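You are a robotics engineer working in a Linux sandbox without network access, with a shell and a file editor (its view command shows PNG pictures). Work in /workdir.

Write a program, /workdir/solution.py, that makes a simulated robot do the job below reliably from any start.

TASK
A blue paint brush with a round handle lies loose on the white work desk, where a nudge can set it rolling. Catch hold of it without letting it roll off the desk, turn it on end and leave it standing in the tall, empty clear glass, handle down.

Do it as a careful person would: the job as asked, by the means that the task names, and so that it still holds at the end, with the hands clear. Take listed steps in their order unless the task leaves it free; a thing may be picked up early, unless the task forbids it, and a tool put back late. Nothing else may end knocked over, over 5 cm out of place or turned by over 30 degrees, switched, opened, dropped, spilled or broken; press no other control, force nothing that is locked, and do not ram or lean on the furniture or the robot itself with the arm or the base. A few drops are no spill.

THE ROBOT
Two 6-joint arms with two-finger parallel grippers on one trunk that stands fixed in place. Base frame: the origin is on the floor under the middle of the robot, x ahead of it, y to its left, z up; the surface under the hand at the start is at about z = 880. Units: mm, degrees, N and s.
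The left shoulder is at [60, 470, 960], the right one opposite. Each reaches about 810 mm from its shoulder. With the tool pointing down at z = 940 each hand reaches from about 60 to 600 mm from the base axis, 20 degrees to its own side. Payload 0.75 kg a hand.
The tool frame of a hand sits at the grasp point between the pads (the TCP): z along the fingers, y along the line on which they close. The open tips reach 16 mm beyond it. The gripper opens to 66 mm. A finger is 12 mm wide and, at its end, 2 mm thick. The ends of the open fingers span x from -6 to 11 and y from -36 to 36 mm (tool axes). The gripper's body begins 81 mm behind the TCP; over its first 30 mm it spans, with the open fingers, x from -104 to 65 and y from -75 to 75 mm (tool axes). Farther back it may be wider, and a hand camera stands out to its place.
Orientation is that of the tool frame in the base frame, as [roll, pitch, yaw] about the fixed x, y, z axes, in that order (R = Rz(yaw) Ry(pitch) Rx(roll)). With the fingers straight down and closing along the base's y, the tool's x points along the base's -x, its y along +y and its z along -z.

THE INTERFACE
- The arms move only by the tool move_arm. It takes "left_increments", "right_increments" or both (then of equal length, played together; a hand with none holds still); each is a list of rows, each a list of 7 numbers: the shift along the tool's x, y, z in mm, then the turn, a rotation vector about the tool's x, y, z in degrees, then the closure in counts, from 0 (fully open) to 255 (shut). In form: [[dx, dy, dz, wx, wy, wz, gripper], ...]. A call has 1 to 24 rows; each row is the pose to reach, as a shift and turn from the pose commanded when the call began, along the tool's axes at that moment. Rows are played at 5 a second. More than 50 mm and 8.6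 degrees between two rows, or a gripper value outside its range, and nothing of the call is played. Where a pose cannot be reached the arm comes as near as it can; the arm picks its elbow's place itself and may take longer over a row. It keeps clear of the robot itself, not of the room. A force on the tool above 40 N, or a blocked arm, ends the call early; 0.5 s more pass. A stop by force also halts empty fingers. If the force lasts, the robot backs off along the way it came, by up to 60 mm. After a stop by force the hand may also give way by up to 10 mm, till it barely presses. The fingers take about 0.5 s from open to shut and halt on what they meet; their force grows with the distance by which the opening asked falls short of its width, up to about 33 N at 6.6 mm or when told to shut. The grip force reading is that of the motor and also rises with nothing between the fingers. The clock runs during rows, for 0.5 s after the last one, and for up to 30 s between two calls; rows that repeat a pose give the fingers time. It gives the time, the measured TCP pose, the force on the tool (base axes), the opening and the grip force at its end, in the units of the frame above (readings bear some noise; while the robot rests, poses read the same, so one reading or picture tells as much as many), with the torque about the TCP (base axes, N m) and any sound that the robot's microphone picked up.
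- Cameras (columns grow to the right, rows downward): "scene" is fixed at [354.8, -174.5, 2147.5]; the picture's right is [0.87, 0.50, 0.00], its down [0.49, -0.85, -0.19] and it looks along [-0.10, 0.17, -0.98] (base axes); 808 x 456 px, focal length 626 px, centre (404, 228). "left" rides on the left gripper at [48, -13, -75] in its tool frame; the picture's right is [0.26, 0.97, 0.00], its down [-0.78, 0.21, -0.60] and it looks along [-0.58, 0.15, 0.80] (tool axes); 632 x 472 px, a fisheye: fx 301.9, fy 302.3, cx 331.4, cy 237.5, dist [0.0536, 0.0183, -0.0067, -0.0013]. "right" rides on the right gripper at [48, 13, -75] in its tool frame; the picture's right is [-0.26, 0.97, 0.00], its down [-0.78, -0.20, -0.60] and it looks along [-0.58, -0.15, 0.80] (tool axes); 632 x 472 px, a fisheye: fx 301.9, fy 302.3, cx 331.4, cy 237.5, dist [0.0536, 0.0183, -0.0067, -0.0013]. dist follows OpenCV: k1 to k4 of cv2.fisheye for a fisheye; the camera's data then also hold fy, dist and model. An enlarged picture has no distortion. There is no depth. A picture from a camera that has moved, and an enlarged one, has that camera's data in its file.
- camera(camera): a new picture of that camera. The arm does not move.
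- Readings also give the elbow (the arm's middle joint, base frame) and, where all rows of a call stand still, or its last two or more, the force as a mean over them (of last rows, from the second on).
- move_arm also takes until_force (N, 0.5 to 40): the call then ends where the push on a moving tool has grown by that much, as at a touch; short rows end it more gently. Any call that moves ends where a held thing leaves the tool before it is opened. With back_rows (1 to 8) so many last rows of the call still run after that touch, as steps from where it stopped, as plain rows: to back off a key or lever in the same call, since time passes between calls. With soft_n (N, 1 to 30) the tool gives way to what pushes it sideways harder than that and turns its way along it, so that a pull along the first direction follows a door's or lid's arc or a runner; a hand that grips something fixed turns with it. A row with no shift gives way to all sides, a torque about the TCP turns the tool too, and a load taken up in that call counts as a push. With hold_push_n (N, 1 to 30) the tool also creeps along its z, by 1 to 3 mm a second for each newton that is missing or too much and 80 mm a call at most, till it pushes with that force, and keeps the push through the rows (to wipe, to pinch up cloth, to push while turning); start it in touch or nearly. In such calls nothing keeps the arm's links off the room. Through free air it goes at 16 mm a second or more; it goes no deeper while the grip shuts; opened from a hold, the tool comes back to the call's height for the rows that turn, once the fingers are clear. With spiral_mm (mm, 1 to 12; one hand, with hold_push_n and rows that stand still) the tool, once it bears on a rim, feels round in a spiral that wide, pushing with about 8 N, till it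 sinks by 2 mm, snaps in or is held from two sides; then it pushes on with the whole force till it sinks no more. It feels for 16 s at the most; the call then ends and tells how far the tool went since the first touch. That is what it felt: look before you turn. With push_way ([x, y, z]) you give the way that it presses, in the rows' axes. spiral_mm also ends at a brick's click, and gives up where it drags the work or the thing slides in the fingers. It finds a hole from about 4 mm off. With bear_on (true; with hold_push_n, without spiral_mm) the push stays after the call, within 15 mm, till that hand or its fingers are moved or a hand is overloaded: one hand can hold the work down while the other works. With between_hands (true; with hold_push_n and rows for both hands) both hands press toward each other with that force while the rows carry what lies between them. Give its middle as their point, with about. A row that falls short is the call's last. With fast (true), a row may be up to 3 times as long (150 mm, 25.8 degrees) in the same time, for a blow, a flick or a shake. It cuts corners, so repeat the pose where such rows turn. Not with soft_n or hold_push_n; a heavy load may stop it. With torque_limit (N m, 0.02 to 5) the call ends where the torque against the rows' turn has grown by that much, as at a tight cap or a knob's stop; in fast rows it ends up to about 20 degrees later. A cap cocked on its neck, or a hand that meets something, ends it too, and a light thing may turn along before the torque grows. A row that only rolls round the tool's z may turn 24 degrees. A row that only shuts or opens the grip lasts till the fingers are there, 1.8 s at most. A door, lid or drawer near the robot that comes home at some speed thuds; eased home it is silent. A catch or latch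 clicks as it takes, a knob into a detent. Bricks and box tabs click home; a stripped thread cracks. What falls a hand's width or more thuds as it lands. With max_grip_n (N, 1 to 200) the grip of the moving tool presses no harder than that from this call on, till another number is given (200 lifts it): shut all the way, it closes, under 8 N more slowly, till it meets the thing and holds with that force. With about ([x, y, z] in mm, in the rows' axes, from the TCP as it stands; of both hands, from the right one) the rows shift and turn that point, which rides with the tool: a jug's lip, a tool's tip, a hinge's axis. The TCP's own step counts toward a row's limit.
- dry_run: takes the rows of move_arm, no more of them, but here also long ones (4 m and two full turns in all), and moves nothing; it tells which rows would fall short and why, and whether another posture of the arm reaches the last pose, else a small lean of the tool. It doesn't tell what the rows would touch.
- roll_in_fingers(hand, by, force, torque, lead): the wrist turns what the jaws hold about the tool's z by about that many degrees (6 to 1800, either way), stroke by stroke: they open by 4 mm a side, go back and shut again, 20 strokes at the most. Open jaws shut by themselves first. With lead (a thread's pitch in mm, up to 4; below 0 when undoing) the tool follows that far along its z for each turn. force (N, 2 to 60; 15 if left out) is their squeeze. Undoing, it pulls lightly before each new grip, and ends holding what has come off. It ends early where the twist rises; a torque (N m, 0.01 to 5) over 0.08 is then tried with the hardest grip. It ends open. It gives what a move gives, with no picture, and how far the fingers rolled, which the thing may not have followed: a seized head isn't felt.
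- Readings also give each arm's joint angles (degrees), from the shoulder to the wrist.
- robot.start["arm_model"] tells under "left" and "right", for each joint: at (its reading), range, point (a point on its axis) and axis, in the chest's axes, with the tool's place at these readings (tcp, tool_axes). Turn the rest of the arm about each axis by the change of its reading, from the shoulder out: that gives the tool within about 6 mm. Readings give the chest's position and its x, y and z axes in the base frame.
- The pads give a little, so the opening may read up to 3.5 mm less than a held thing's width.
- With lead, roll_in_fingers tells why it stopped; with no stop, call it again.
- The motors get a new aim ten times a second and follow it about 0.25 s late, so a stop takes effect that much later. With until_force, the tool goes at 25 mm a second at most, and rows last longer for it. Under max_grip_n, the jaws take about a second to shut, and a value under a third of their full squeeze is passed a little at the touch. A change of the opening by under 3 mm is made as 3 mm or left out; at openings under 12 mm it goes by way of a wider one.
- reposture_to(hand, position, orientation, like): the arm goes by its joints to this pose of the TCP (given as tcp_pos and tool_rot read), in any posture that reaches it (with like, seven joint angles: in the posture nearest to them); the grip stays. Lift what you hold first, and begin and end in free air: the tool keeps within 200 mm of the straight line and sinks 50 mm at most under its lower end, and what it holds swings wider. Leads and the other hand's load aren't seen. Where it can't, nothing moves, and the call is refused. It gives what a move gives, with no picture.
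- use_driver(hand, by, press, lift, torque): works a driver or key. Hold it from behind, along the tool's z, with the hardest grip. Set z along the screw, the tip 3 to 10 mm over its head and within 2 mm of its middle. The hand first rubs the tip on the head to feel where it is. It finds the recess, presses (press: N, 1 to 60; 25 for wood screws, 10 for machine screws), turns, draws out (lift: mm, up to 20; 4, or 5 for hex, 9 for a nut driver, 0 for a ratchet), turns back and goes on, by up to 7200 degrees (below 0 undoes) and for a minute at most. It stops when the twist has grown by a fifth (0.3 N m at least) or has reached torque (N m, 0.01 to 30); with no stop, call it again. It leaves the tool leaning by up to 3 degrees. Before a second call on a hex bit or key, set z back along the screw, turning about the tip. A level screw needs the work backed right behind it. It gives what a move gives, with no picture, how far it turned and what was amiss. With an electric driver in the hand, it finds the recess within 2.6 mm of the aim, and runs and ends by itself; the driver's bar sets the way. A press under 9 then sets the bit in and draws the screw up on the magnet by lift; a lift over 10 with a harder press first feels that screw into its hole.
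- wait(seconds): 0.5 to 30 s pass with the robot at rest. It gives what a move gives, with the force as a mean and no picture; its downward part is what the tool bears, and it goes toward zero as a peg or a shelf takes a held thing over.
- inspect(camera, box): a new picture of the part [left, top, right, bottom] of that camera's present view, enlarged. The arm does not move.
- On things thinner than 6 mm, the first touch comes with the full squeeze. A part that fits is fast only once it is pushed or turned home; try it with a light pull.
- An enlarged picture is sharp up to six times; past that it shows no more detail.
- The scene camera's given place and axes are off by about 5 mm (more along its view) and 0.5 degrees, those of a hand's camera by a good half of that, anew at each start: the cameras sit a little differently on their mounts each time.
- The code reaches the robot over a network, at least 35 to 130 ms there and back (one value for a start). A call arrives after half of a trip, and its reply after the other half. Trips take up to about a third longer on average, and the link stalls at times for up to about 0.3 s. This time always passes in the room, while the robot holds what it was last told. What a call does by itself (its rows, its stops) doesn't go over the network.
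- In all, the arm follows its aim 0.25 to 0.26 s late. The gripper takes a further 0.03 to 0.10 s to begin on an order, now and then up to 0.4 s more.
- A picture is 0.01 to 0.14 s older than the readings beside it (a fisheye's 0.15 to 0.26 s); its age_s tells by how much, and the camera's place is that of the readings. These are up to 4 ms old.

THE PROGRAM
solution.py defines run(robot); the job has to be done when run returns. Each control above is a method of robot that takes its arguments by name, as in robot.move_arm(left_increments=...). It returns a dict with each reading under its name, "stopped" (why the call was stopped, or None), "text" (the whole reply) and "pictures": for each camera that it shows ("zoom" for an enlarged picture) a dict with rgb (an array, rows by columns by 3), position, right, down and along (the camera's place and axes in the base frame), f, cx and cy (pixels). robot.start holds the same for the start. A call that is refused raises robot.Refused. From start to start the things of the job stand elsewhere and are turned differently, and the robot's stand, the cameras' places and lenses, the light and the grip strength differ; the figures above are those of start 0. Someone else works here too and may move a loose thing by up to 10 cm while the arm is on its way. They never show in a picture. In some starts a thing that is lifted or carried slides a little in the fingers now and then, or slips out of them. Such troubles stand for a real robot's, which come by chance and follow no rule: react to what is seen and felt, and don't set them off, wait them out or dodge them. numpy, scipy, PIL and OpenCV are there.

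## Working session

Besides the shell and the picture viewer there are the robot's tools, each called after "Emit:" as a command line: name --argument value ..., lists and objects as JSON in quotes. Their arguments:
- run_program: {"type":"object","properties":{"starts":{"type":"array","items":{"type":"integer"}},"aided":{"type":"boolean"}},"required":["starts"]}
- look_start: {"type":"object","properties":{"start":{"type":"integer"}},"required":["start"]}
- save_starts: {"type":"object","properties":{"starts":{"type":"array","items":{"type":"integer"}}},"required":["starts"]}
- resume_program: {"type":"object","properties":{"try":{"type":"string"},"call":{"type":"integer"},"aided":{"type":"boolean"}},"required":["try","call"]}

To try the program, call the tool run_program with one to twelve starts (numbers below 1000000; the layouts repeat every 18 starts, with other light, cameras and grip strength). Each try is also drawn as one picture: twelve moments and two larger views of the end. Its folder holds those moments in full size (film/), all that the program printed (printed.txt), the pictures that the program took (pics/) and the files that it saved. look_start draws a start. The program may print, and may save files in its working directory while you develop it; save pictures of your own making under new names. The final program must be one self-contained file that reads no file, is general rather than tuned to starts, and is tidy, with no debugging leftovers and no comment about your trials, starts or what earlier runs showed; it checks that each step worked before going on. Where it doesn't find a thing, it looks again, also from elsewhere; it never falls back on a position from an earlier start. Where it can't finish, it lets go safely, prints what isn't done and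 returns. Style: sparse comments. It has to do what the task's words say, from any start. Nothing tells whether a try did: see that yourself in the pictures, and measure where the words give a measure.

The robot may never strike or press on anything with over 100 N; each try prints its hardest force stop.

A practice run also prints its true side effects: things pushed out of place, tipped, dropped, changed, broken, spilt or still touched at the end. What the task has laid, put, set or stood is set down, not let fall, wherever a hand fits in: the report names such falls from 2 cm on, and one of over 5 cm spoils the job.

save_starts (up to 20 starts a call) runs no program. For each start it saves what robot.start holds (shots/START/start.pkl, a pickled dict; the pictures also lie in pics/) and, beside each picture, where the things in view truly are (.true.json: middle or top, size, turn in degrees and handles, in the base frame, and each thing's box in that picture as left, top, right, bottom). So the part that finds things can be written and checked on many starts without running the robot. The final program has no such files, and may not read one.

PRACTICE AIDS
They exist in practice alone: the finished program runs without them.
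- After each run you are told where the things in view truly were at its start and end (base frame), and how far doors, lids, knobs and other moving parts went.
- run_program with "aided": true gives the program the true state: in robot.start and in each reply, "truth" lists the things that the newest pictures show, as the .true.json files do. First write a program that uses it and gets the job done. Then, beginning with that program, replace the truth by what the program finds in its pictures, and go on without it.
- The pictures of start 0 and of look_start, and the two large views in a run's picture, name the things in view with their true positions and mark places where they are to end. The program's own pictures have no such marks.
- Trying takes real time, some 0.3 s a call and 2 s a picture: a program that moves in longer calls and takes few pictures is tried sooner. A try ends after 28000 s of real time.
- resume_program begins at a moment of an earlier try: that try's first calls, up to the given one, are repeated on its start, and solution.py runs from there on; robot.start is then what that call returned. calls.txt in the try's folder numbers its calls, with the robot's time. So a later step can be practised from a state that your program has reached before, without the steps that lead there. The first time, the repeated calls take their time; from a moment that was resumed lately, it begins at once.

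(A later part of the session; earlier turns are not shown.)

```bash
cd /workdir; for d in runs/016_start*; do echo == $d; grep -v "^  \|^call" $d/printed.txt | cut -c1-200 | head -40; done
```

```text
== runs/016_start18
#1 2.9 move l n11 d[ 32.5 241.7 -12.4] p[ 281.8  410.2 1138.8] f[10.2 -4.3  8.3] gap66.0 gf0.1 B[359, 204, 885] y66 t0 z[880, 890] G[376, -155] t0
#2 6.5 move r n15 d[  -5.2 -316.5  -56.4] p[ 283.8 -409.1 1137.7] f[11.1  4.5  7.6] gap66.0 gf0.1 B[359, 204, 885] y66 t0 z[880, 890] G[376, -155] t0
#3 6.5 came scene B[359, 204, 885] y66 t0 z[880, 890] G[376, -155] t0
#4 6.5 insp scene B[359, 204, 885] y66 t0 z[880, 890] G[376, -155] t0
#5 6.5 came scene B[359, 204, 885] y66 t0 z[880, 890] G[376, -155] t0
#6 11.6 move l n14 d[-129.4 -117.1  111.5] p[ 372.2  266.6 1029.8] f[-9.4  4.6 -2. ] gap38.0 gf0.0 B[359, 204, 885] y66 t0 z[880, 890] G[376, -155] t0
#7 11.6 came left B[359, 204, 885] y66 t0 z[880, 890] G[376, -155] t0
#8 13.9 move l n7 d[-30.7 -16.6  71.9] p[392.8 261.8 955.6] f[ 1.1 -1.5  6.3] gap38.0 gf0.0 B[359, 204, 885] y66 t0 z[880, 890] G[376, -155] t0
#9 13.9 came left B[359, 204, 885] y66 t0 z[880, 890] G[376, -155] t0
#10 15.6 move l n4 d[-15.6   5.8  39.6] p[389.2 266.3 913.9] f[ 1.3 -1.3  5.6] gap38.0 gf0.1 B[359, 204, 885] y66 t0 z[880, 890] G[376, -155] t0
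#11 15.6 came left B[359, 204, 885] y66 t0 z[880, 890] G[376, -155] t0
#12 18.5 move l n10 d[0. 0. 0.] p[389.3 266.6 894.5] f[0.1 0.7 7.1] gap38.0 gf0.0 B[359, 204, 885] y66 t0 z[880, 890] G[376, -155] t0
#13 20.1 move l n5 d[0. 0. 0.] p[389.6 266.6 894.3] f[ 1.8  0.7 10.6] gap37.6 gf0.0 B[359, 204, 885] y66 t0 z[880, 890] G[376, -155] t0
#14 20.1 came left B[359, 204, 885] y66 t0 z[880, 890] G[376, -155] t0
#15 22.0 move l n4 d[0. 0. 0.] p[391.6 266.1 894.1] f[ 5.3 -1.5 10.4] gap17.7 gf0.2 B[359, 204, 885] y66 t0 z[880, 890] G[376, -155] t0
#16 24.3 move l n6 d[0. 0. 0.] p[391.6 266.  894.1] f[ 5.7 -1.1  9.6] gap5.8 gf24.8 B[365, 201, 885] y67 t23 z[878, 892] G[376, -155] t0
#17 26.7 move l n9 d[ 18.8  -0.7 -57. ] p[387.3 267.8 935.1] f[ 0.1 -0.3 -7.5] gap5.8 gf25.0 B[360, 203, 926] y67 t26 z[919, 933] G[376, -155] t0
#18 26.7 came scene B[360, 203, 926] y67 t26 z[919, 933] G[376, -155] t0
#19 26.7 insp scene B[360, 203, 926] y67 t26 z[919, 933] G[376, -155] t0
#20 33.0 move l n24 d[ 350.2 -108.6 -194.2] p[ 370.4  -25.6 1236.6] f[-7.1  8.3 -4.1] gap5.8 gf24.7 B[361, -41, 1172] y28 t90 z[1062, 1283] G[376, -155] t0
#21 34.2 move l n3 d[-29.1 -19.7   4.6] p[ 355.9  -39.8 1265.2] f[-10.3  12.7  -7.2] gap5.8 gf25.0 B[358, -60, 1201] y82 t99 z[1090, 1313] G[376, -155] t0
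#22 35.5 move l n3 d[10.6  6.4  5.7] p[ 360.3  -44.6 1257.3] f[-7.3  9.4 -4.4] gap5.8 gf25.2 B[361, -65, 1194] y78 t98 z[1082, 1306] G[376, -155] t0
#23 38.0 move r n9 d[ 11.5 183.4 -84.5] p[ 218.2 -240.9 1225.4] f[ -5.4  -8.  -15.6] gap66.0 gf0.0 B[362, -65, 1194] y78 t98 z[1082, 1306] G[376, -155] t0
#24 38.0 insp right B[362, -65, 1194] y78 t98 z[1082, 1306] G[376, -155] t0
#25 41.7 move r n14 d[ -81.9 -142.4   51.7] p[ 365.4 -305.5 1164.6] f[-15.1  -3.3 -14.2] gap66.0 gf0.1 B[362, -66, 1194] y78 t98 z[1082, 1305] G[376, -155] t0
#26 41.7 insp right B[362, -66, 1194] y78 t98 z[1082, 1305] G[376, -155] t0
#27 41.7 came scene B[362, -66, 1194] y78 t98 z[1082, 1305] G[376, -155] t0
#28 41.7 insp scene B[362, -66, 1194] y78 t98 z[1082, 1305] G[376, -155] t0
FAULT mode 3
#29 43.6 move l n2 d[0. 0. 0.] p[ 360.8  -44.8 1258.3] f[-0.6 -0.1  3.7] gap29.8 gf0.0 heard:thud B[382, 57, 883] y80 t144 z[873, 894] G[376, -155] t0
#30 45.3 move l n2 d[0. 0. 0.] p[ 361.3  -45.  1257.6] f[-4.1  3.6  0.8] gap0.0 gf25.9 B[382, 57, 883] y80 t144 z[872, 895] G[376, -155] t0
#31 47.0 wait B[382, 57, 883] y80 t144 z[872, 895] G[376, -155] t0
Taking a fresh look: the brush slipped out of the fingers.
#32 49.0 move l n5 d[0. 0. 0.] p[ 361.5  -44.8 1256.9] f[-5.7  3.2 -2.5] gap65.7 gf0.0 B[382, 57, 883] y80 t144 z[872, 895] G[376, -155] t0
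#33 50.2 move l n3 d[-14.8   0.1  -2.5] p[ 361.8  -44.7 1271.6] f[-13.5  13.4 -11. ] gap65.7 gf0.1 B[382, 57, 883] y80 t144 z[872, 895] G[376, -155] t0
#34 53.1 move l n11 d[  6.   -0.  -95.3] p[ 365.7   44.  1269.9] f[ 12.5 -11.9   7.2] gap65.7 gf0.1 B[382, 57, 883] y80 t144 z[872, 895] G[376, -155] t0
#35 55.3 wait B[382, 57, 883] y80 t144 z[872, 895] G[376, -155] t0
#36 55.3 insp right B[382, 57, 883] y80 t144 z[872, 895] G[376, -155] t0
#37 58.9 move r n14 d[-83.5 147.7  -5.9] p[ 226.3 -233.1 1222.5] f[ 9.3  9.5 14.5] gap66.0 gf0.0 B[382, 57, 883] y80 t144 z[872, 895] G[376, -155] t0
#38 58.9 insp right B[382, 57, 883] y80 t144 z[872, 895] G[376, -155] t0
== runs/016_start19
#1 2.2 move l n8 d[ 99.  117.  -57.7] p[ 283.1  409.8 1139.6] f[ 9.7 -5.   7.4] gap65.9 gf0.2 B[381, 196, 885] y-47 t0 z[880, 890] G[322, 36] t0
#2 6.4 move r n18 d[   7.8 -365.2  -56.8] p[ 281.8 -411.2 1138.4] f[11.2  3.4 10.6] gap65.9 gf0.1 B[381, 196, 885] y-47 t0 z[880, 890] G[322, 36] t0
#3 6.4 came scene B[381, 196, 885] y-47 t0 z[880, 890] G[322, 36] t0
#4 6.4 insp scene B[381, 196, 885] y-47 t0 z[880, 890] G[322, 36] t0
#5 6.4 came scene B[381, 196, 885] y-47 t0 z[880, 890] G[322, 36] t0
#6 11.0 move l n14 d[-194.3 -214.6  113.6] p[ 412.8  151.1 1028.2] f[-22.1  20.7 -11.2] gap38.2 gf0.0 B[381, 196, 885] y-47 t0 z[880, 890] G[322, 36] t0
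#7 11.0 came left B[381, 196, 885] y-47 t0 z[880, 890] G[322, 36] t0
#8 13.1 move l n7 d[-25.4  15.9  71.9] p[425.4 160.2 941.7] f[ 17.3 -14.7   3.9] gap38.2 gf0.0 B[381, 196, 885] y-47 t0 z[880, 890] G[322, 36] t0
#9 13.1 came left B[381, 196, 885] y-47 t0 z[880, 890] G[322, 36] t0
#10 14.3 move l n3 d[-13.3  -0.1  25.7] p[428.  157.7 919.3] f[ 11.4 -10.3   3.6] gap38.2 gf0.1 B[381, 196, 885] y-47 t0 z[880, 890] G[322, 36] t0
#11 14.3 came left B[381, 196, 885] y-47 t0 z[880, 890] G[322, 36] t0
#12 17.0 move l n10 d[0. 0. 0.] p[429.2 156.8 898.6] f[ 9.5 -8.6 12. ] gap38.2 gf0.1 B[381, 196, 885] y-47 t0 z[880, 890] G[322, 36] t0
#13 18.6 move l n5 d[0. 0. 0.] p[429.3 156.8 898.6] f[ 6.7 -6.5 11.8] gap38.2 gf0.1 B[381, 196, 885] y-47 t0 z[880, 890] G[322, 36] t0
#14 18.6 came left B[381, 196, 885] y-47 t0 z[880, 890] G[322, 36] t0
#15 20.3 move l n4 d[0. 0. 0.] p[432.5 160.3 898.5] f[ 6.1 -3.2  8.8] gap18.7 gf2.5 B[384, 200, 885] y-39 t54 z[877, 892] G[322, 36] t0
#16 22.4 move l n6 d[0. 0. 0.] p[431.8 159.4 898.6] f[ 6.9 -4.3  9.2] gap6.5 gf25.6 B[386, 202, 885] y-47 t54 z[877, 892] G[322, 36] t0
#17 24.8 move l n9 d[ 16.9   0.5 -57.6] p[428.5 158.8 940.6] f[-8.   6.7 -8.1] gap6.5 gf25.4 B[382, 202, 929] y-47 t54 z[919, 939] G[322, 36] t0
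#18 24.8 came scene B[382, 202, 929] y-47 t54 z[919, 939] G[322, 36] t0
#19 24.8 insp scene B[382, 202, 929] y-47 t54 z[919, 939] G[322, 36] t0
FAULT mode 0
#20 26.8 move l n2 d[0. 0. 0.] p[428.8 158.8 940.5] f[ 11.5 -10.7   4.7] gap30.6 gf0.0 B[381, 203, 885] y-47 t54 z[877, 892] G[322, 36] t0
#21 28.5 move l n2 d[0. 0. 0.] p[428.5 158.5 940.3] f[ 7.1 -6.5  2.9] gap0.0 gf25.6 B[381, 203, 885] y-47 t54 z[877, 892] G[322, 36] t0
#22 30.1 wait B[381, 203, 885] y-47 t54 z[877, 892] G[322, 36] t0
Taking a fresh look: the brush slipped out of the fingers.
#23 34.1 move l n17 d[333.4  63.2 -99. ] p[ 278.7  413.  1144.3] f[ 8.9 -3.1  9.5] gap0.0 gf25.9 B[381, 203, 885] y-47 t54 z[877, 892] G[322, 36] t0
#24 34.1 came scene B[381, 203, 885] y-47 t54 z[877, 892] G[322, 36] t0
#25 34.1 insp scene B[381, 203, 885] y-47 t54 z[877, 892] G[322, 36] t0
#26 34.1 came scene B[381, 203, 885] y-47 t54 z[877, 892] G[322, 36] t0
#27 38.5 move l n14 d[-197.6 -205.9  124.8] p[ 415.5  161.6 1026.8] f[-22.6  20.5 -10.9] gap38.2 gf0.0 B[381, 203, 885] y-47 t54 z[877, 892] G[322, 36] t0
#28 38.5 came left B[381, 203, 885] y-47 t54 z[877, 892] G[322, 36] t0
#29 40.6 move l n7 d[-25.9  10.9  70.3] p[427.6 164.3 956.8] f[ 4.7 -4.8  7.5] gap38.2 gf0.1 B[381, 203, 885] y-47 t54 z[877, 892] G[322, 36] t0
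#30 40.6 came left B[381, 203, 885] y-47 t54 z[877, 892] G[322, 36] t0
#31 42.1 move l n4 d[-13.    0.5  41.7] p[427.8 164.7 913.2] f[ 4.6 -4.6  5.7] gap38.2 gf0.1 B[381, 203, 885] y-47 t54 z[877, 892] G[322, 36] t0
#32 42.1 came left B[381, 203, 885] y-47 t54 z[877, 892] G[322, 36] t0
#33 44.8 move l n10 d[0. 0. 0.] p[428.1 164.7 898.7] f[-2.1  0.9  7.8] gap37.8 gf0.1 B[381, 203, 885] y-47 t54 z[877, 892] G[322, 36] t0
#34 46.3 move l n5 d[0. 0. 0.] p[428.1 164.7 898.8] f[ 4.7 -4.5 10.7] gap37.8 gf0.1 B[381, 203, 885] y-47 t54 z[877, 892] G[322, 36] t0
#35 46.3 came left B[381, 203, 885] y-47 t54 z[877, 892] G[322, 36] t0
#36 48.4 move l n4 d[0. 0. 0.] p[431.4 167.9 898.5] f[ 6.4 -3.1  7.9] gap19.1 gf3.1 B[380, 202, 885] y-40 t54 z[877, 892] G[322, 36] t0
#37 50.8 move l n6 d[0. 0. 0.] p[431.7 168.3 898.5] f[11.1 -6.6 10.6] gap6.5 gf26.8 B[387, 211, 885] y-48 t41 z[878, 893] G[322, 36] t0
#38 53.1 move l n9 d[ 18.3   0.5 -57.1] p[428.1 167.2 940.9] f[-7.2  6.9 -7.6] gap6.5 gf27.1 B[383, 210, 918] y-47 t40 z[894, 941] G[322, 36] t0
== runs/016_start21
#1 2.8 move l n11 d[ 22.7 224.  -57.1] p[ 281.6  408.7 1137.3] f[11.5 -4.2  5.9] gap66.0 gf0.1 B[419, 185, 885] y173 t0 z[880, 890] G[362, -133] t0
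#2 6.5 move r n15 d[  -5.2 -313.6  -56.6] p[ 283.8 -413.1 1139.3] f[11.   3.6  7.4] gap66.0 gf0.1 B[419, 185, 885] y173 t0 z[880, 890] G[362, -133] t0
#3 6.5 came scene B[419, 185, 885] y173 t0 z[880, 890] G[362, -133] t0
#4 6.5 insp scene B[419, 185, 885] y173 t0 z[880, 890] G[362, -133] t0
#5 6.5 came scene B[419, 185, 885] y173 t0 z[880, 890] G[362, -133] t0
#6 13.4 move l n24 d[-118.5 -185.2  105.7] p[ 346.1  200.  1039.4] f[-0.1  0.3  4.5] gap37.9 gf0.0 B[419, 185, 885] y173 t0 z[880, 890] G[362, -133] t0
#7 14.4 move l n2 d[-3.5 10.7  4.4] p[ 344.6  189.8 1033.1] f[-2.8  3.1  2.7] gap37.9 gf0.0 B[419, 185, 885] y173 t0 z[880, 890] G[362, -133] t0
#8 14.4 came left B[419, 185, 885] y173 t0 z[880, 890] G[362, -133] t0
#9 16.6 move l n7 d[-16.6 -12.1  79.9] p[355.3 197.7 952.8] f[ 0.2 -1.5  6.3] gap37.9 gf0.1 B[419, 185, 885] y173 t0 z[880, 890] G[362, -133] t0
#10 16.6 came left B[419, 185, 885] y173 t0 z[880, 890] G[362, -133] t0
#11 18.2 move l n4 d[-11.   -3.1  38.2] p[356.8 201.6 913.1] f[ 1.1 -1.3  7.4] gap37.9 gf0.0 B[419, 185, 885] y173 t0 z[880, 890] G[362, -133] t0
#12 18.2 came left B[419, 185, 885] y173 t0 z[880, 890] G[362, -133] t0
#13 21.0 move l n10 d[0. 0. 0.] p[356.7 202.  895.6] f[-0.7 -1.9  8.6] gap37.9 gf0.0 B[419, 185, 885] y173 t0 z[880, 890] G[362, -133] t0
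#14 22.7 move l n5 d[0. 0. 0.] p[356.8 202.  895.5] f[-0.1 -0.7 10. ] gap37.9 gf0.1 B[419, 185, 885] y173 t0 z[880, 890] G[362, -133] t0
#15 22.7 came left B[419, 185, 885] y173 t0 z[880, 890] G[362, -133] t0
#16 24.5 move l n4 d[0. 0. 0.] p[357.4 201.4 895.4] f[ 0.1 -2.  10.5] gap18.0 gf0.0 B[419, 185, 885] y173 t0 z[880, 890] G[362, -133] t0
#17 26.7 move l n6 d[0. 0. 0.] p[357.3 201.2 895.4] f[-0.8 -2.   7.5] gap6.5 gf25.4 B[420, 190, 885] y172 t2 z[879, 891] G[362, -133] t0
#18 29.2 move l n9 d[ 19.    0.3 -56.9] p[354.7 205.2 938.1] f[ 0.  -0.3 -8.3] gap6.5 gf25.7 B[417, 194, 927] y172 t3 z[920, 933] G[362, -133] t0
#19 29.2 came scene B[417, 194, 927] y172 t3 z[920, 933] G[362, -133] t0
#20 29.2 insp scene B[417, 194, 927] y172 t3 z[920, 933] G[362, -133] t0
#21 34.3 move l n20 d[  99.   224.6 -302.7] p[ 341.4  -20.  1265.2] f[-11.1  11.4  -8.2] gap6.0 gf24.7 B[348, -42, 1200] y123 t99 z[1088, 1312] G[362, -133] t0
#22 35.5 move l n3 d[11.9  8.1  8.6] p[ 349.1  -26.6 1254.7] f[-6.6  7.3 -2.2] gap6.0 gf24.8 B[353, -49, 1189] y113 t99 z[1077, 1301] G[362, -133] t0
#23 38.0 move r n9 d[ 20.1 206.7 -82.7] p[ 205.3 -220.6 1225.4] f[ -4.7  -8.5 -14.9] gap66.0 gf0.1 B[354, -49, 1189] y113 t99 z[1077, 1301] G[362, -133] t0
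#24 38.0 insp right B[354, -49, 1189] y113 t99 z[1077, 1301] G[362, -133] t0
#25 41.8 move r n15 d[ -79.5 -144.    51. ] p[ 349.6 -286.6 1165.4] f[-14.2  -3.3 -11.6] gap66.0 gf0.1 B[355, -49, 1189] y113 t99 z[1077, 1301] G[362, -133] t0
#26 41.8 insp right B[355, -49, 1189] y113 t99 z[1077, 1301] G[362, -133] t0
#27 41.8 came scene B[355, -49, 1189] y113 t99 z[1077, 1301] G[362, -133] t0
#28 41.8 insp scene B[355, -49, 1189] y113 t99 z[1077, 1301] G[362, -133] t0
#29 44.9 move l n9 d[13.6  9.  74.6] p[ 367.5  -96.7 1227.5] f[-14.6  18.2  -9.4] gap6.0 gf24.8 B[367, -116, 1162] y91 t97 z[1050, 1274] G[362, -133] t0
#30 44.9 insp right B[367, -116, 1162] y91 t97 z[1050, 1274] G[362, -133] t0
#31 48.8 move r n15 d[-82.2 145.3  -5.6] p[ 212.  -217.4 1216.8] f[ 4.8  4.7 -0.8] gap66.0 gf0.1 B[367, -117, 1163] y91 t97 z[1050, 1275] G[362, -133] t0
#32 48.8 insp right B[367, -117, 1163] y91 t97 z[1050, 1275] G[362, -133] t0
#33 48.8 came scene B[367, -117, 1163] y91 t97 z[1050, 1275] G[362, -133] t0
#34 48.8 insp scene B[367, -117, 1163] y91 t97 z[1050, 1275] G[362, -133] t0
#35 51.2 move l n6 d[44.2 -2.1 15.3] p[ 362.6 -106.2 1181.8] f[ 4.9 -3.7  6. ] gap6.0 gf24.6 B[362, -124, 1115] y92 t95 z[1003, 1228] G[362, -133] t0
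#36 51.2 insp right B[362, -124, 1115] y92 t95 z[1002, 1228] G[362, -133] t0
#37 54.8 move r n14 d[ -75.1 -142.    39.2] p[ 348.6 -292.2 1172.5] f[-12.1  -2.7 -11. ] gap66.0 gf0.1 B[362, -124, 1114] y91 t95 z[1001, 1226] G[362, -133] t0
#38 54.8 insp right B[362, -124, 1114] y91 t95 z[1001, 1226] G[362, -133] t0
FAULT mode 2
#39 56.3 move l n2 d[0. 0. 0.] p[ 362.2 -106.8 1180.1] f[-0.4  0.1  1.7] gap30.0 gf0.1 heard:thud B[361, -119, 1000] y93 t108 z[892, 1108] G[362, -133] t0
== runs/016_start24
#1 2.4 move l n9 d[ 16.4 215.4   0.6] p[ 282.6  410.3 1138. ] f[10.7 -3.9 10.7] gap66.0 gf0.1 B[393, 226, 885] y54 t0 z[880, 890] G[384, -16] t0
#2 6.0 move r n15 d[   3.7 -345.8  -56.8] p[ 281.5 -411.8 1137.9] f[11.3  3.5  7.4] gap66.0 gf0.1 B[393, 226, 885] y54 t0 z[880, 890] G[384, -16] t0
#3 6.0 came scene B[393, 226, 885] y54 t0 z[880, 890] G[384, -16] t0
#4 6.0 insp scene B[393, 226, 885] y54 t0 z[880, 890] G[384, -16] t0
#5 6.0 came scene B[393, 226, 885] y54 t0 z[880, 890] G[384, -16] t0
#6 10.1 move l n12 d[-178.   -83.9  110.4] p[ 426.3  283.6 1029.2] f[-16.    5.9  -5. ] gap37.9 gf0.1 B[393, 226, 885] y54 t0 z[880, 890] G[384, -16] t0
#7 10.1 came left B[393, 226, 885] y54 t0 z[880, 890] G[384, -16] t0
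#8 12.2 move l n7 d[-22.9  -8.9  73.6] p[437.3 276.6 958.5] f[ 4.2 -0.4  6.7] gap37.9 gf0.2 B[393, 226, 885] y54 t0 z[880, 890] G[384, -16] t0
#9 12.2 came left B[393, 226, 885] y54 t0 z[880, 890] G[384, -16] t0
#10 13.9 move l n5 d[-10.2   7.9  44.3] p[429.5 277.5 913.6] f[4.2 0.  7.3] gap37.9 gf0.0 B[393, 226, 885] y54 t0 z[880, 890] G[384, -16] t0
#11 13.9 came left B[393, 226, 885] y54 t0 z[880, 890] G[384, -16] t0
#12 16.5 move l n10 d[0. 0. 0.] p[429.6 277.1 895.6] f[ 4.2 -0.8  5.7] gap37.9 gf0.0 B[393, 226, 885] y54 t0 z[880, 890] G[384, -16] t0
#13 18.1 move l n5 d[0. 0. 0.] p[429.4 277.1 892.9] f[ 2.5  1.  10.4] gap37.2 gf0.0 B[393, 226, 885] y54 t0 z[880, 890] G[384, -16] t0
#14 19.7 move l n5 d[0. 0. 0.] p[429.4 277.2 892.8] f[0.8 1.8 9.2] gap37.4 gf0.0 B[393, 226, 885] y54 t0 z[880, 890] G[384, -16] t0
#15 19.7 came left B[393, 226, 885] y54 t0 z[880, 890] G[384, -16] t0
#16 21.4 move l n4 d[0. 0. 0.] p[430.2 276.3 892.4] f[ 2.7  1.6 13. ] gap18.0 gf0.1 B[393, 226, 885] y54 t0 z[880, 890] G[384, -16] t0
#17 23.4 move l n6 d[0. 0. 0.] p[431.8 275.7 892.3] f[ 2.2  1.3 12.1] gap6.5 gf26.0 B[395, 225, 885] y54 t1 z[879, 892] G[384, -16] t0
#18 25.7 move l n9 d[ 18.6  -0.9 -57. ] p[425.6 277.7 928. ] f[-2.2  1.3 -8.3] gap6.5 gf25.5 B[388, 227, 922] y54 t3 z[913, 930] G[384, -16] t0
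#19 25.7 came scene B[388, 227, 922] y54 t3 z[913, 930] G[384, -16] t0
#20 25.7 insp scene B[388, 227, 922] y54 t3 z[913, 930] G[384, -16] t0
#21 27.3 move l n3 d[  9.8   1.1 -28.3] p[426.6 276.7 959.4] f[-1.7  1.5 -9.1] gap6.5 gf25.9 B[389, 226, 953] y54 t3 z[944, 962] G[384, -16] t0
FAULT mode 1
#22 28.8 move l n5 d[ 52.5 -42.5 -34.6] p[ 434.1  222.5 1005.9] f[ 0.1  0.8 -7. ] gap6.5 gf25.8 B[380, 191, 1001] y28 t21 z[991, 1011] G[384, -16] t0
#23 30.4 move l n2 d[0. 0. 0.] p[ 434.8  221.4 1008.2] f[ 6.2 -0.8 -3.2] gap30.5 gf0.1 heard:thud B[377, 191, 885] y28 t36 z[878, 892] G[384, -16] t0
#24 31.6 move l n2 d[0. 0. 0.] p[ 435.5  221.2 1009.4] f[ 8.1 -2.6 -2.1] gap0.0 gf20.4 B[377, 191, 885] y28 t36 z[878, 892] G[384, -16] t0
#25 33.2 wait B[377, 191, 885] y28 t36 z[878, 892] G[384, -16] t0
Taking a fresh look: the brush slipped out of the fingers.
#26 36.0 move l n11 d[ 127.2  174.5 -173.9] p[ 277.3  407.9 1144.2] f[10.2 -4.6  7.8] gap0.0 gf20.0 B[377, 191, 885] y28 t36 z[878, 892] G[384, -16] t0
#27 36.0 came scene B[377, 191, 885] y28 t36 z[878, 892] G[384, -16] t0
#28 36.0 insp scene B[377, 191, 885] y28 t36 z[878, 892] G[384, -16] t0
#29 36.0 came scene B[377, 191, 885] y28 t36 z[878, 892] G[384, -16] t0
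#30 39.9 move l n12 d[-196.6 -133.6  124.7] p[ 432.2  228.7 1027. ] f[-18.3   9.6  -5.8] gap37.9 gf0.1 B[377, 191, 885] y28 t36 z[878, 892] G[384, -16] t0
#31 39.9 came left B[377, 191, 885] y28 t36 z[878, 892] G[384, -16] t0
#32 42.0 move l n7 d[-20.9  -8.8  71.9] p[436.1 218.6 956.7] f[ 2.4 -2.1  5.3] gap37.9 gf0.0 B[377, 191, 885] y28 t36 z[878, 892] G[384, -16] t0
#33 42.0 came left B[377, 191, 885] y28 t36 z[878, 892] G[384, -16] t0
#34 43.5 move l n4 d[-10.7   4.1  42.3] p[432.2 221.4 914.2] f[ 1.4 -0.7  5.6] gap37.9 gf0.1 B[377, 191, 885] y28 t36 z[878, 892] G[384, -16] t0
#35 43.5 came left B[377, 191, 885] y28 t36 z[878, 892] G[384, -16] t0
#36 46.2 move l n10 d[0. 0. 0.] p[433.  221.  892.1] f[ 7.3 -2.9 12.4] gap37.2 gf0.1 B[377, 191, 885] y28 t36 z[878, 892] G[384, -16] t0
#37 47.8 move l n5 d[0. 0. 0.] p[432.9 221.1 892.1] f[ 4.4 -0.5  7.7] gap37.4 gf0.1 B[377, 191, 885] y28 t36 z[878, 892] G[384, -16] t0
#38 47.8 came left B[377, 191, 885] y28 t36 z[878, 892] G[384, -16] t0
== runs/016_start25
#1 2.8 move l n11 d[ 28.2 233.8 -57.8] p[ 284.1  409.1 1137.9] f[12.  -4.2  8.6] gap65.9 gf0.1 B[399, 144, 885] y-114 t0 z[880, 890] G[492, -22] t0
#2 6.4 move r n15 d[   2.8 -342.7  -56.8] p[ 281.6 -410.5 1138.1] f[9.9 3.4 7.8] gap65.9 gf0.1 B[399, 144, 885] y-114 t0 z[880, 890] G[492, -22] t0
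#3 6.4 came scene B[399, 144, 885] y-114 t0 z[880, 890] G[492, -22] t0
#4 6.4 insp scene B[399, 144, 885] y-114 t0 z[880, 890] G[492, -22] t0
#5 6.4 came scene B[399, 144, 885] y-114 t0 z[880, 890] G[492, -22] t0
#6 11.8 move l n18 d[-170.3 -295.7  111.6] p[ 365.2   82.4 1030.1] f[-14.8  25.7 -10.5] gap38.1 gf0.0 B[399, 144, 885] y-114 t0 z[880, 890] G[492, -22] t0
#7 11.8 came left B[399, 144, 885] y-114 t0 z[880, 890] G[492, -22] t0
#8 14.0 move l n7 d[-10.9   4.2  78.6] p[376.4  89.3 943.5] f[ 11.4 -18.7   4.6] gap38.1 gf0.1 B[399, 144, 885] y-114 t0 z[880, 890] G[492, -22] t0
#9 14.0 came left B[399, 144, 885] y-114 t0 z[880, 890] G[492, -22] t0
#10 15.4 move l n4 d[-8.9 -0.8 29.1] p[376.   89.9 915.5] f[  9.5 -15.7   3.2] gap38.1 gf0.1 B[399, 144, 885] y-114 t0 z[880, 890] G[492, -22] t0
#11 15.4 came left B[399, 144, 885] y-114 t0 z[880, 890] G[492, -22] t0
#12 18.1 move l n10 d[0. 0. 0.] p[376.7  89.7 898.4] f[ 3.8 -7.9 11.7] gap38.1 gf0.0 B[399, 144, 885] y-114 t0 z[880, 890] G[492, -22] t0
#13 19.7 move l n5 d[0. 0. 0.] p[376.7  89.8 898.3] f[ 3.9 -7.4 11.7] gap38.1 gf0.0 B[399, 144, 885] y-114 t0 z[880, 890] G[492, -22] t0
#14 19.7 came left B[399, 144, 885] y-114 t0 z[880, 890] G[492, -22] t0
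#15 21.4 move l n4 d[0. 0. 0.] p[375.8  89.8 897.6] f[-0.4 -2.8 10.1] gap18.5 gf0.9 B[399, 144, 885] y-114 t0 z[880, 890] G[492, -22] t0
#16 23.8 move l n6 d[0. 0. 0.] p[375.8  89.6 897.4] f[-1.9  1.1  9. ] gap6.3 gf28.2 B[398, 144, 885] y-114 t0 z[879, 891] G[492, -22] t0
#17 26.2 move l n9 d[ 17.6   1.2 -57.3] p[374.8  91.8 931.1] f[-1.9  3.4 -9.3] gap6.3 gf28.0 B[397, 147, 920] y-114 t3 z[911, 929] G[492, -22] t0
#18 26.2 came scene B[397, 147, 920] y-114 t3 z[911, 929] G[492, -22] t0
#19 26.2 insp scene B[397, 147, 920] y-114 t3 z[911, 929] G[492, -22] t0
#20 27.7 move l n3 d[  9.6  -0.5 -28.4] p[373.9  92.6 961.1] f[-1.7  3.1 -9.2] gap6.3 gf28.3 B[397, 148, 950] y-114 t3 z[941, 959] G[492, -22] t0
#21 31.7 move l n17 d[  99.5   90.8 -279. ] p[ 467.6   64.2 1262.9] f[ 19.4 -12.1  11.9] gap6.3 gf28.7 B[470, 56, 1203] y-39 t89 z[1091, 1316] G[492, -22] t0
#22 32.9 move l n3 d[ 6.4 -4.8  6.1] p[ 465.6   60.3 1255.7] f[ 22.1 -11.2  12.6] gap6.3 gf27.9 B[468, 52, 1196] y-33 t89 z[1084, 1309] G[492, -22] t0
#23 36.9 move r n17 d[-113.9  320.9  -52.7] p[ 305.   -75.6 1196.2] f[ -8.2 -15.3 -14.6] gap65.9 gf0.1 B[467, 52, 1197] y-32 t89 z[1084, 1309] G[492, -22] t0
#24 36.9 insp right B[467, 52, 1197] y-32 t89 z[1084, 1309] G[492, -22] t0
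#25 40.0 move r n11 d[ -68.3 -112.5   38.6] p[ 413.  -150.3 1166.2] f[1.9 2.1 4.9] gap65.9 gf0.0 B[467, 53, 1197] y-31 t89 z[1085, 1310] G[492, -22] t0
#26 40.0 insp right B[467, 53, 1197] y-31 t89 z[1085, 1310] G[492, -22] t0
#27 40.0 came scene B[466, 53, 1197] y-31 t89 z[1085, 1310] G[492, -22] t0
#28 40.0 insp scene B[466, 53, 1197] y-30 t89 z[1085, 1310] G[492, -22] t0
#29 43.1 move l n10 d[10.9  3.2 81.3] p[ 482.7   -5.6 1235.1] f[-19.7  17.  -11.6] gap6.3 gf28.0 B[486, -14, 1176] y161 t90 z[1063, 1288] G[492, -22] t0
FAULT mode 2
#30 45.1 move l n2 d[0. 0. 0.] p[ 482.5   -5.7 1235.1] f[11.5 -8.   9. ] gap30.3 gf0.1 heard:thud B[483, -3, 1006] y106 t96 z[893, 1118] G[492, -22] t0
#31 46.7 move l n2 d[0. 0. 0.] p[ 482.3   -5.5 1234.1] f[-6.3  3.9 -3.6] gap0.0 gf20.5 B[483, -3, 1006] y106 t96 z[893, 1118] G[492, -22] t0
#32 48.2 wait B[483, -3, 1006] y106 t96 z[893, 1118] G[492, -22] t0
Taking a fresh look: the brush slipped out of the fingers.
#33 50.6 move l n5 d[0. 0. 0.] p[ 481.5   -5.4 1233.9] f[-15.3   9.8 -11.6] gap65.9 gf0.1 B[483, -3, 1006] y106 t96 z[893, 1118] G[492, -22] t0
#34 51.8 move l n3 d[-14.3   0.   -4.4] p[ 483.8   -4.5 1251.2] f[-21.7  17.6 -16.9] gap65.9 gf0.1 B[483, -3, 1006] y106 t96 z[893, 1118] G[492, -22] t0
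#35 54.6 move l n11 d[ 19.2  -1.4 -93.2] p[ 460.4   78.5 1245. ] f[ 18.1 -13.    9.2] gap65.9 gf0.1 B[483, -3, 1006] y106 t96 z[893, 1118] G[492, -22] t0
#36 56.7 wait B[483, -3, 1006] y106 t96 z[893, 1118] G[492, -22] t0
#37 56.7 insp right B[483, -3, 1006] y106 t96 z[893, 1118] G[492, -22] t0
#38 59.6 move r n11 d[-21.  136.3   2.4] p[ 305.3  -67.4 1183.2] f[11.3 19.5 16.3] gap65.9 gf0.0 B[483, -3, 1006] y106 t96 z[893, 1118] G[492, -22] t0
== runs/016_start28
#1 2.4 move l n9 d[ 59.2 163.9 -36.7] p[ 281.9  408.1 1139.5] f[10.7 -4.   8.2] gap66.0 gf0.0 B[381, 248, 885] y-120 t0 z[880, 890] G[354, -14] t0
#2 6.6 move r n18 d[  11.9 -393.6  -58.1] p[ 280.1 -412.8 1138.8] f[11.5  3.7 12.4] gap66.0 gf0.0 B[381, 248, 885] y-120 t0 z[880, 890] G[354, -14] t0
#3 6.6 came scene B[381, 248, 885] y-120 t0 z[880, 890] G[354, -14] t0
#4 6.6 insp scene B[381, 248, 885] y-120 t0 z[880, 890] G[354, -14] t0
#5 6.6 came scene B[381, 248, 885] y-120 t0 z[880, 890] G[354, -14] t0
#6 11.9 move l n17 d[-115.1 -183.1  112.6] p[ 341.1  205.  1028.3] f[-9.7 12.3 -4.9] gap38.0 gf0.0 B[381, 248, 885] y-120 t0 z[880, 890] G[354, -14] t0
#7 11.9 came left B[381, 248, 885] y-120 t0 z[880, 890] G[354, -14] t0
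#8 14.1 move l n7 d[-35.8  13.4  68.5] p[351.1 186.4 956.5] f[ 2.3 -3.   6.4] gap38.0 gf0.0 B[381, 248, 885] y-120 t0 z[880, 890] G[354, -14] t0
#9 14.1 came left B[381, 248, 885] y-120 t0 z[880, 890] G[354, -14] t0
#10 15.6 move l n4 d[-14.9  -6.3  40.7] p[344.9 185.5 913.3] f[ 2.7 -3.6  5.7] gap38.0 gf0.1 B[381, 248, 885] y-120 t0 z[880, 890] G[354, -14] t0
#11 15.6 came left B[381, 248, 885] y-120 t0 z[880, 890] G[354, -14] t0
#12 18.3 move l n10 d[0. 0. 0.] p[344.8 185.4 895.4] f[ 3.7 -6.7 15.6] gap37.2 gf0.0 B[381, 248, 885] y-120 t0 z[880, 890] G[354, -14] t0
#13 19.9 move l n5 d[0. 0. 0.] p[344.5 185.7 895.5] f[ 2.4 -4.3  8.2] gap37.7 gf0.0 B[381, 248, 885] y-120 t0 z[880, 890] G[354, -14] t0
#14 19.9 came left B[381, 248, 885] y-120 t0 z[880, 890] G[354, -14] t0
#15 21.6 move l n4 d[0. 0. 0.] p[345.2 185.  895.3] f[ 3.9 -5.6 10.7] gap17.6 gf0.1 B[381, 248, 885] y-120 t0 z[880, 890] G[354, -14] t0
#16 23.8 move l n6 d[0. 0. 0.] p[346.6 184.  895.2] f[ 1.  -2.   7.3] gap6.1 gf28.2 B[383, 247, 885] y-120 t1 z[879, 891] G[354, -14] t0
#17 26.2 move l n9 d[ 18.7   0.9 -57. ] p[342.5 187.8 935.7] f[-2.1  1.5 -9.3] gap6.0 gf28.3 B[378, 252, 926] y-119 t3 z[919, 934] G[354, -14] t0
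#18 26.2 came scene B[378, 252, 927] y-119 t3 z[919, 934] G[354, -14] t0
#19 26.2 insp scene B[378, 252, 927] y-119 t3 z[919, 934] G[354, -14] t0
#20 27.8 move l n3 d[  9.8  -1.1 -28.3] p[342.5 188.2 965.3] f[ -1.3   1.6 -10.2] gap6.0 gf28.3 B[378, 252, 956] y-119 t3 z[948, 964] G[354, -14] t0
FAULT mode 1
#21 29.5 move l n5 d[-30.   25.4 -74.2] p[ 340.5  130.1 1024.5] f[-1.3  0.  -7.6] gap6.0 gf28.6 B[359, 185, 981] y-109 t29 z[922, 1039] G[354, -14] t0
#22 30.7 move l n2 d[0. 0. 0.] p[ 341.6  129.8 1026.1] f[ 1.  -1.6 -5.9] gap30.0 gf0.0 B[359, 184, 885] y-108 t0 z[880, 890] G[354, -14] t0
#23 32.5 move l n2 d[0. 0. 0.] p[ 342.1  130.  1027.8] f[-3.   2.2 -8.3] gap0.0 gf14.7 B[359, 184, 885] y-108 t0 z[880, 890] G[354, -14] t0
#24 34.1 wait B[359, 184, 885] y-108 t0 z[880, 890] G[354, -14] t0
Taking a fresh look: the brush slipped out of the fingers.
#25 37.5 move l n14 d[ 219.8 -146.  -159.3] p[ 277.8  410.8 1142. ] f[10.1 -3.   8. ] gap0.0 gf14.9 B[359, 184, 885] y-108 t0 z[880, 890] G[354, -14] t0
#26 37.5 came scene B[359, 184, 885] y-108 t0 z[880, 890] G[354, -14] t0
#27 37.5 insp scene B[359, 184, 885] y-108 t0 z[880, 890] G[354, -14] t0
#28 37.5 came scene B[359, 184, 885] y-108 t0 z[880, 890] G[354, -14] t0
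#29 42.9 move l n17 d[-127.4 -231.9  125.7] p[ 340.2  153.7 1026.6] f[-10.6  14.6  -5.6] gap38.0 gf0.1 B[359, 184, 885] y-108 t0 z[880, 890] G[354, -14] t0
#30 42.9 came left B[359, 184, 885] y-108 t0 z[880, 890] G[354, -14] t0
#31 45.0 move l n7 d[-29.7  11.3  70.4] p[344.5 132.7 955.9] f[ 3.  -2.   6.4] gap38.0 gf0.0 B[359, 184, 885] y-108 t0 z[880, 890] G[354, -14] t0
#32 45.0 came left B[359, 184, 885] y-108 t0 z[880, 890] G[354, -14] t0
#33 46.8 move l n4 d[-7.1 -5.4 42.4] p[340.4 135.3 912.5] f[ 2.4 -3.5  6.7] gap38.0 gf0.0 B[359, 184, 885] y-108 t0 z[880, 890] G[354, -14] t0
#34 46.8 came left B[359, 184, 885] y-108 t0 z[880, 890] G[354, -14] t0
#35 49.5 move l n10 d[0. 0. 0.] p[341.1 134.3 895.9] f[ 5.  -6.7 13.6] gap37.2 gf0.1 B[359, 184, 885] y-108 t0 z[880, 890] G[354, -14] t0
#36 51.1 move l n5 d[0. 0. 0.] p[340.8 134.5 896. ] f[ 0.5 -1.   8.2] gap37.8 gf0.0 B[359, 184, 885] y-108 t0 z[880, 890] G[354, -14] t0
#37 51.1 came left B[359, 184, 885] y-108 t0 z[880, 890] G[354, -14] t0
#38 53.0 move l n4 d[0. 0. 0.] p[342.1 133.6 895.8] f[ 3.  -3.2 14.7] gap17.6 gf0.0 B[359, 184, 885] y-108 t0 z[880, 890] G[354, -14] t0
```

```bash
cd /workdir; cat dev/log.py; cat dev/brief.py
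```

```text
# ---- development logging
import pickle, time, traceback
np.set_printoptions(suppress=True, precision=1, linewidth=220)
_run = run
_T = {}
_PICS = []


def _truth():
    b = _T.get('art brush'); g = _T.get('tall glass')
    s = ''
    if b: s += f" B{b['centre']} y{b['yaw']} t{b['tilt']} z{b['foot_top_z']}"
    if g: s += f" G{g['centre'][:2]} t{g['tilt']}"
    return s.replace('.0', '')


class _Spy:
    def __init__(s, r):
        s.r = r; s.start = r.start; s.Refused = r.Refused; s.n = 0; s.t = 0
        for t in r.start.get('truth', []): _T[t['name']] = t

    def __getattr__(s, name):
        def f(**kw):
            r = getattr(s.r, name)(**kw); s.n += 1
            for t in r.get('truth', []): _T[t['name']] = t
            s.t = r.get('time_s', s.t)
            msg = f"#{s.n} {s.t:.1f} {name[:4]}"
            if name == 'move_arm':
                side = 'left' if 'left_increments' in kw else 'right'
                rows = kw[side + '_increments']
                msg += f" {side[0]} n{len(rows)} d{np.array(rows[-1][:3])} p{np.array(r[side + '_tcp_pos'])} f{np.array(r[side + '_ft_force'])} gap{r[side + '_finger_gap']} gf{r[side + '_grasp_force']}"
                if r['stopped']: msg += ' STOP ' + r['stopped'][:90]
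                for k in r:
                    if 'sound' in k or 'heard' in k or 'short' in k: msg += f' {k}:{r[k]}'
            elif name in ('camera', 'inspect'):
                msg += ' ' + kw['camera']
                _PICS.append((s.n, kw['camera'], {k: v for k, v in list(r['pictures'].values())[0].items() if k != 'rgb'}, dict(_T)))
            print(msg + _truth())
            return r
        return f


def _wrap(name, show):
    g = globals(); f = g[name]
    def w(*a, **k):
        out = f(*a, **k)
        try: print('    ', name, show(out, *a))
        except Exception as e: print('    ', name, 'log error', e)
        return out
    g[name] = w


def _b(b): return None if not b else f"end{b.end} mid{b.end + b.axis * 112.5} axis{b.axis.round(2).tolist()} az{azimuth(b.axis):.0f}"
_wrap('lying_brush', lambda o, *a: _b(o))
_wrap('rim_outline', lambda o, *a: (round(o[0], 2), o[1] is not None and circle_centre(o[1])))
_wrap('triangulate', lambda o, s, e: f"{_b(o[0])} miss {o[1]:.1f} | vs expected {o[0].end - e.end} {np.degrees(o[0].axis - e.axis)}")
_wrap('upright_rod', lambda o, *a: o and round(float(np.degrees(np.arccos(o[1] @ o[2]))), 1))
_wrap('plan_grasp', lambda o, *a: (o.arm.side, o[1:]))
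_wrap('plan_resting_place', lambda o, *a: _b(o))
_wrap('plan_views', lambda o, w, p, e, g: (e, [v.point for v in o]))


def run(robot):
    try:
        _run(_Spy(robot))
    finally:
        print(' ' * 3000)
        pickle.dump(_PICS, open('pics.pkl', 'wb'))
import sys,re,glob
for d in sys.argv[1:]:
    print('==',d)
    L=[l.rstrip() for l in open(d+'/printed.txt') if l.strip()]
    prev=None; out=[]
    held=False
    for i,l in enumerate(L):
        if not l.startswith(('#',' ')): print('  >>',l[:200]); continue
        if 'plan_grasp' in l or 'resting' in l: print('  ',l.strip()[:150])
        if 'plan_views' in l: print('  ',l.strip()[:70])
        if 'triangulate' in l: print('     ',re.sub(r'mid\[.*?\] ','',l.strip()[12:])[:150])
        m=re.search(r'gap([\d.]+)',l)
        if m and ' move ' in l:
            g=float(m.group(1)); side=l.split()[3]
            short=re.sub(r' f\[.*?\]','',re.sub(r'STOP.*?( B\[|$)',r'STOP\1',l))
            if 1<g<13 and not held: held=side; cnt=2; print('  ',short[:170]); continue
            if held==side and cnt>1: cnt-=1; print('  ',short[:170]); last=short; continue
            if held==side:
                if 1<g<13: last=short; 
                else: print('  ',last[:170]); print('  ',short[:170]); held=False
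            if 'STOP' in l and 'as much as was asked' not in l: print('  !!',l[:260])
    print('  ',[l for l in L if l.startswith('#')][-1][-75:])
```

```bash
cd /workdir; python3 dev/brief.py runs/016_start19 runs/016_start18 runs/016_start21| cut -c1-190
```

```text
== runs/016_start19
   plan_grasp ('left', (176.0, 1, 18, 0, True))
   #16 22.4 move l n6 d[0. 0. 0.] p[431.8 159.4 898.6] gap6.5 gf25.6 B[386, 202, 885] y-47 t54 z[877, 892] G[322, 36] t0
   #17 24.8 move l n9 d[ 16.9   0.5 -57.6] p[428.5 158.8 940.6] gap6.5 gf25.4 B[382, 202, 929] y-47 t54 z[919, 939] G[322, 36] t0
   plan_views (Entry(bearing=-95.45079228332621, tilt=0), [array([ 181.3,
  >> FAULT mode 0
   #17 24.8 move l n9 d[ 16.9   0.5 -57.6] p[428.5 158.8 940.6] gap6.5 gf25.4 B[382, 202, 929] y-47 t54 z[919, 939] G[322, 36] t0
   #20 26.8 move l n2 d[0. 0. 0.] p[428.8 158.8 940.5] gap30.6 gf0.0 B[381, 203, 885] y-47 t54 z[877, 892] G[322, 36] t0
  >> Taking a fresh look: the brush slipped out of the fingers.
   plan_grasp ('left', (176.0, 1, 18, 0, True))
   #37 50.8 move l n6 d[0. 0. 0.] p[431.7 168.3 898.5] gap6.5 gf26.8 B[387, 211, 885] y-48 t41 z[878, 893] G[322, 36] t0
   #38 53.1 move l n9 d[ 18.3   0.5 -57.1] p[428.1 167.2 940.9] gap6.5 gf27.1 B[383, 210, 918] y-47 t40 z[894, 941] G[322, 36] t0
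   plan_views (Entry(bearing=-95.45085207052851, tilt=0), [array([ 181.3,
      end[ 308.8   94.1 1084.7] axis[-0.02, 0.19, 0.98] az96 miss 0.9 | vs expected [-11.4 -24.7   8.1] [-0.9 10.8 -1.1]
      end[ 311.7   40.2 1052. ] axis[0.01, 0.01, 1.0] az27 miss 0.0 | vs expected [ 0.4 -1.4 -0.2] [ 0.9  0.3 -0. ]
      end[ 313.6   45.1 1002.7] axis[-0.0, -0.01, 1.0] az-101 miss 0.0 | vs expected [ 1.   1.4 -1. ] [-0.  -0.5 -0. ]
      end[314.2  46.8 953.4] axis[-0.01, -0.01, 1.0] az-129 miss 0.3 | vs expected [ 1.8  3.  -4.6] [-0.4 -0.6 -0. ]
      end[312.1  45.6 905.9] axis[0.0, -0.01, 1.0] az-62 miss 0.1 | vs expected [ 0.8  2.2 -2.9] [ 0.  -0.3 -0. ]
   #72 97.1 move l n4 d[ 6.1 -0.1  3.4] p[ 321.4   45.5 1075. ] gap6.5 gf27.5 B[323, 36, 1009] y-117 t89 z[897, 1122] G[322, 36] t0
   #73 99.1 move l n5 d[0. 0. 0.] p[ 321.4   45.6 1074.6] gap18.4 gf0.1 B[327, 37, 1006] y-31 t90 z[894, 1119] G[322, 36] t0
      end[ 338.8   49.2 1055.4] axis[-0.16, -0.04, -0.99] az-167 miss 0.1 | vs expected [26.7  6.3  0.4] [-9.  -2.1  0.7]
  >> The brush stands in the glass, handle down.
   -1.3 -9.4] gap65.9 gf0.0 B[342, 40, 1005] y4 t96 z[893, 1117] G[322, 36] t0
== runs/016_start18
   plan_grasp ('left', (176.0, 1, 18, 0, True))
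   #16 24.3 move l n6 d[0. 0. 0.] p[391.6 266.  894.1] gap5.8 gf24.8 B[365, 201, 885] y67 t23 z[878, 892] G[376, -155] t0
   #17 26.7 move l n9 d[ 18.8  -0.7 -57. ] p[387.3 267.8 935.1] gap5.8 gf25.0 B[360, 203, 926] y67 t26 z[919, 933] G[376, -155] t0
   plan_views (Entry(bearing=-87.86758361642293, tilt=8), [array([ 222.7,
      end[ 349.8  -89.5 1084.2] axis[0.02, 0.19, 0.98] az83 miss 1.0 | vs expected [-13.7  -6.8   5.8] [ 2.2  2.9 -0.5]
  >> FAULT mode 3
   #22 35.5 move l n3 d[10.6  6.4  5.7] p[ 360.3  -44.6 1257.3] gap5.8 gf25.2 B[361, -65, 1194] y78 t98 z[1082, 1306] G[376, -155] t0
   #29 43.6 move l n2 d[0. 0. 0.] p[ 360.8  -44.8 1258.3] gap29.8 gf0.0 heard:thud B[382, 57, 883] y80 t144 z[873, 894] G[376, -155] t0
  >> Taking a fresh look: the brush slipped out of the fingers.
      end[367.1  57.6 920.4] axis[-0.09, -0.79, -0.61] az-97 miss 4.3 | vs expected [   0.1  213.6 -134.6] [ -5.2 -45.2  22.5]
   plan_grasp ('left', (176.0, 1, 18, 0, True))
   #58 94.0 move l n6 d[0. 0. 0.] p[400.8 122.6 894. ] gap5.8 gf29.0 B[392, 54, 884] y82 t132 z[873, 895] G[376, -155] t0
   #59 96.4 move l n9 d[ 19.4  -0.9 -56.8] p[395.5 124.8 926. ] gap5.8 gf29.2 B[385, 57, 914] y81 t128 z[902, 926] G[376, -155] t0
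   plan_views (Entry(bearing=-87.86755628888508, tilt=8), [array([ 222.7,
      end[ 354.6 -145.8 1109.5] axis[-0.0, 0.53, 0.85] az91 miss 0.2 | vs expected [-11.3 -62.8  28.3] [ 0.8 21.7 -8. ]
  >> Taking a fresh look: the brush has shifted in the fingers.
   plan_views (Entry(bearing=-63.87149726858555, tilt=15), [array([ 222.6
      end[ 326.   -85.1 1070.5] axis[-0.1, 0.2, 0.97] az116 miss 0.5 | vs expected [-6.1  3.5 -3.9] [ 0.8 -1.6  0.4]
      end[ 370.  -154.7 1053.7] axis[-0.12, 0.26, 0.96] az115 miss 0.3 | vs expected [ 2.5  1.9 -0.1] [-0.1  1.4 -0.4]
      end[ 370.9 -157.4 1004. ] axis[-0.09, 0.2, 0.98] az114 miss 0.1 | vs expected [-0.2 -0.1 -0.4] [ 0.3  0.3 -0. ]
      end[ 368.  -160.8  952.7] axis[-0.05, 0.11, 0.99] az116 miss 0.8 | vs expected [-0.2 -1.1 -1.4] [-0.   0.3 -0. ]
      end[ 368.4 -157.4  907.1] axis[-0.02, 0.02, 1.0] az140 miss 0.1 | vs expected [ 0.5  0.3 -3.3] [-0.4 -0.3  0. ]
   #103 156.8 move l n4 d[5.6 1.5 4.3] p[ 372.7 -154.8 1080.2] gap5.9 gf29.7 B[376, -157, 1006] y-172 t90 z[894, 1119] G[376, -155] t0
   #104 158.6 move l n5 d[0. 0. 0.] p[ 372.4 -152.6 1079.9] gap17.9 gf0.1 B[392, -167, 1005] y-33 t99 z[893, 1117] G[376, -155] t0
      end[ 390.2 -171.9 1055.6] axis[-0.16, 0.09, -0.98] az151 miss 0.1 | vs expected [ 23.3 -15.9   0.6] [-9.   5.   0.9]
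  >> The brush stands in the glass, handle down.
   6.7] gap66.0 gf0.0 B[392, -167, 1005] y-33 t99 z[893, 1117] G[376, -155] t0
== runs/016_start21
   plan_grasp ('left', (176.0, 1, 18, 0, True))
   #17 26.7 move l n6 d[0. 0. 0.] p[357.3 201.2 895.4] gap6.5 gf25.4 B[420, 190, 885] y172 t2 z[879, 891] G[362, -133] t0
   #18 29.2 move l n9 d[ 19.    0.3 -56.9] p[354.7 205.2 938.1] gap6.5 gf25.7 B[417, 194, 927] y172 t3 z[920, 933] G[362, -133] t0
   plan_views (Entry(bearing=-88.28106319612637, tilt=8), [array([ 208.7,
      end[ 353.2  -74.9 1079.3] axis[-0.07, 0.18, 0.98] az110 miss 0.6 | vs expected [ 3.9 -8.8  1.4] [-3.9  1.7 -0.4]
      end[ 358.8 -139.1 1052.3] axis[-0.01, 0.14, 0.99] az92 miss 0.0 | vs expected [-0.3 -1.4  1.7] [-0.1  0.2 -0. ]
      end[ 353.8 -142.7 1004.2] axis[-0.0, 0.11, 0.99] az92 miss 0.2 | vs expected [-0.5 -0.1 -0.7] [ 0.1 -0.1  0. ]
  >> FAULT mode 2
   #35 51.2 move l n6 d[44.2 -2.1 15.3] p[ 362.6 -106.2 1181.8] gap6.0 gf24.6 B[362, -124, 1115] y92 t95 z[1003, 1228] G[362, -133] t0
   #39 56.3 move l n2 d[0. 0. 0.] p[ 362.2 -106.8 1180.1] gap30.0 gf0.1 heard:thud B[361, -119, 1000] y93 t108 z[892, 1108] G[362, -133] t0
  >> Taking a fresh look: the brush slipped out of the fingers.
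      end[ 351.3 -109.3 1050.1] axis[0.02, -0.33, -0.94] az-87 miss 0.3 | vs expected [-2.  29.5 -4.9] [  1.  -18.8   3.2]
  >> The brush stands in the glass, handle down.
   5.7] gap65.5 gf0.2 B[361, -119, 1000] y93 t108 z[892, 1108] G[362, -133] t0
```

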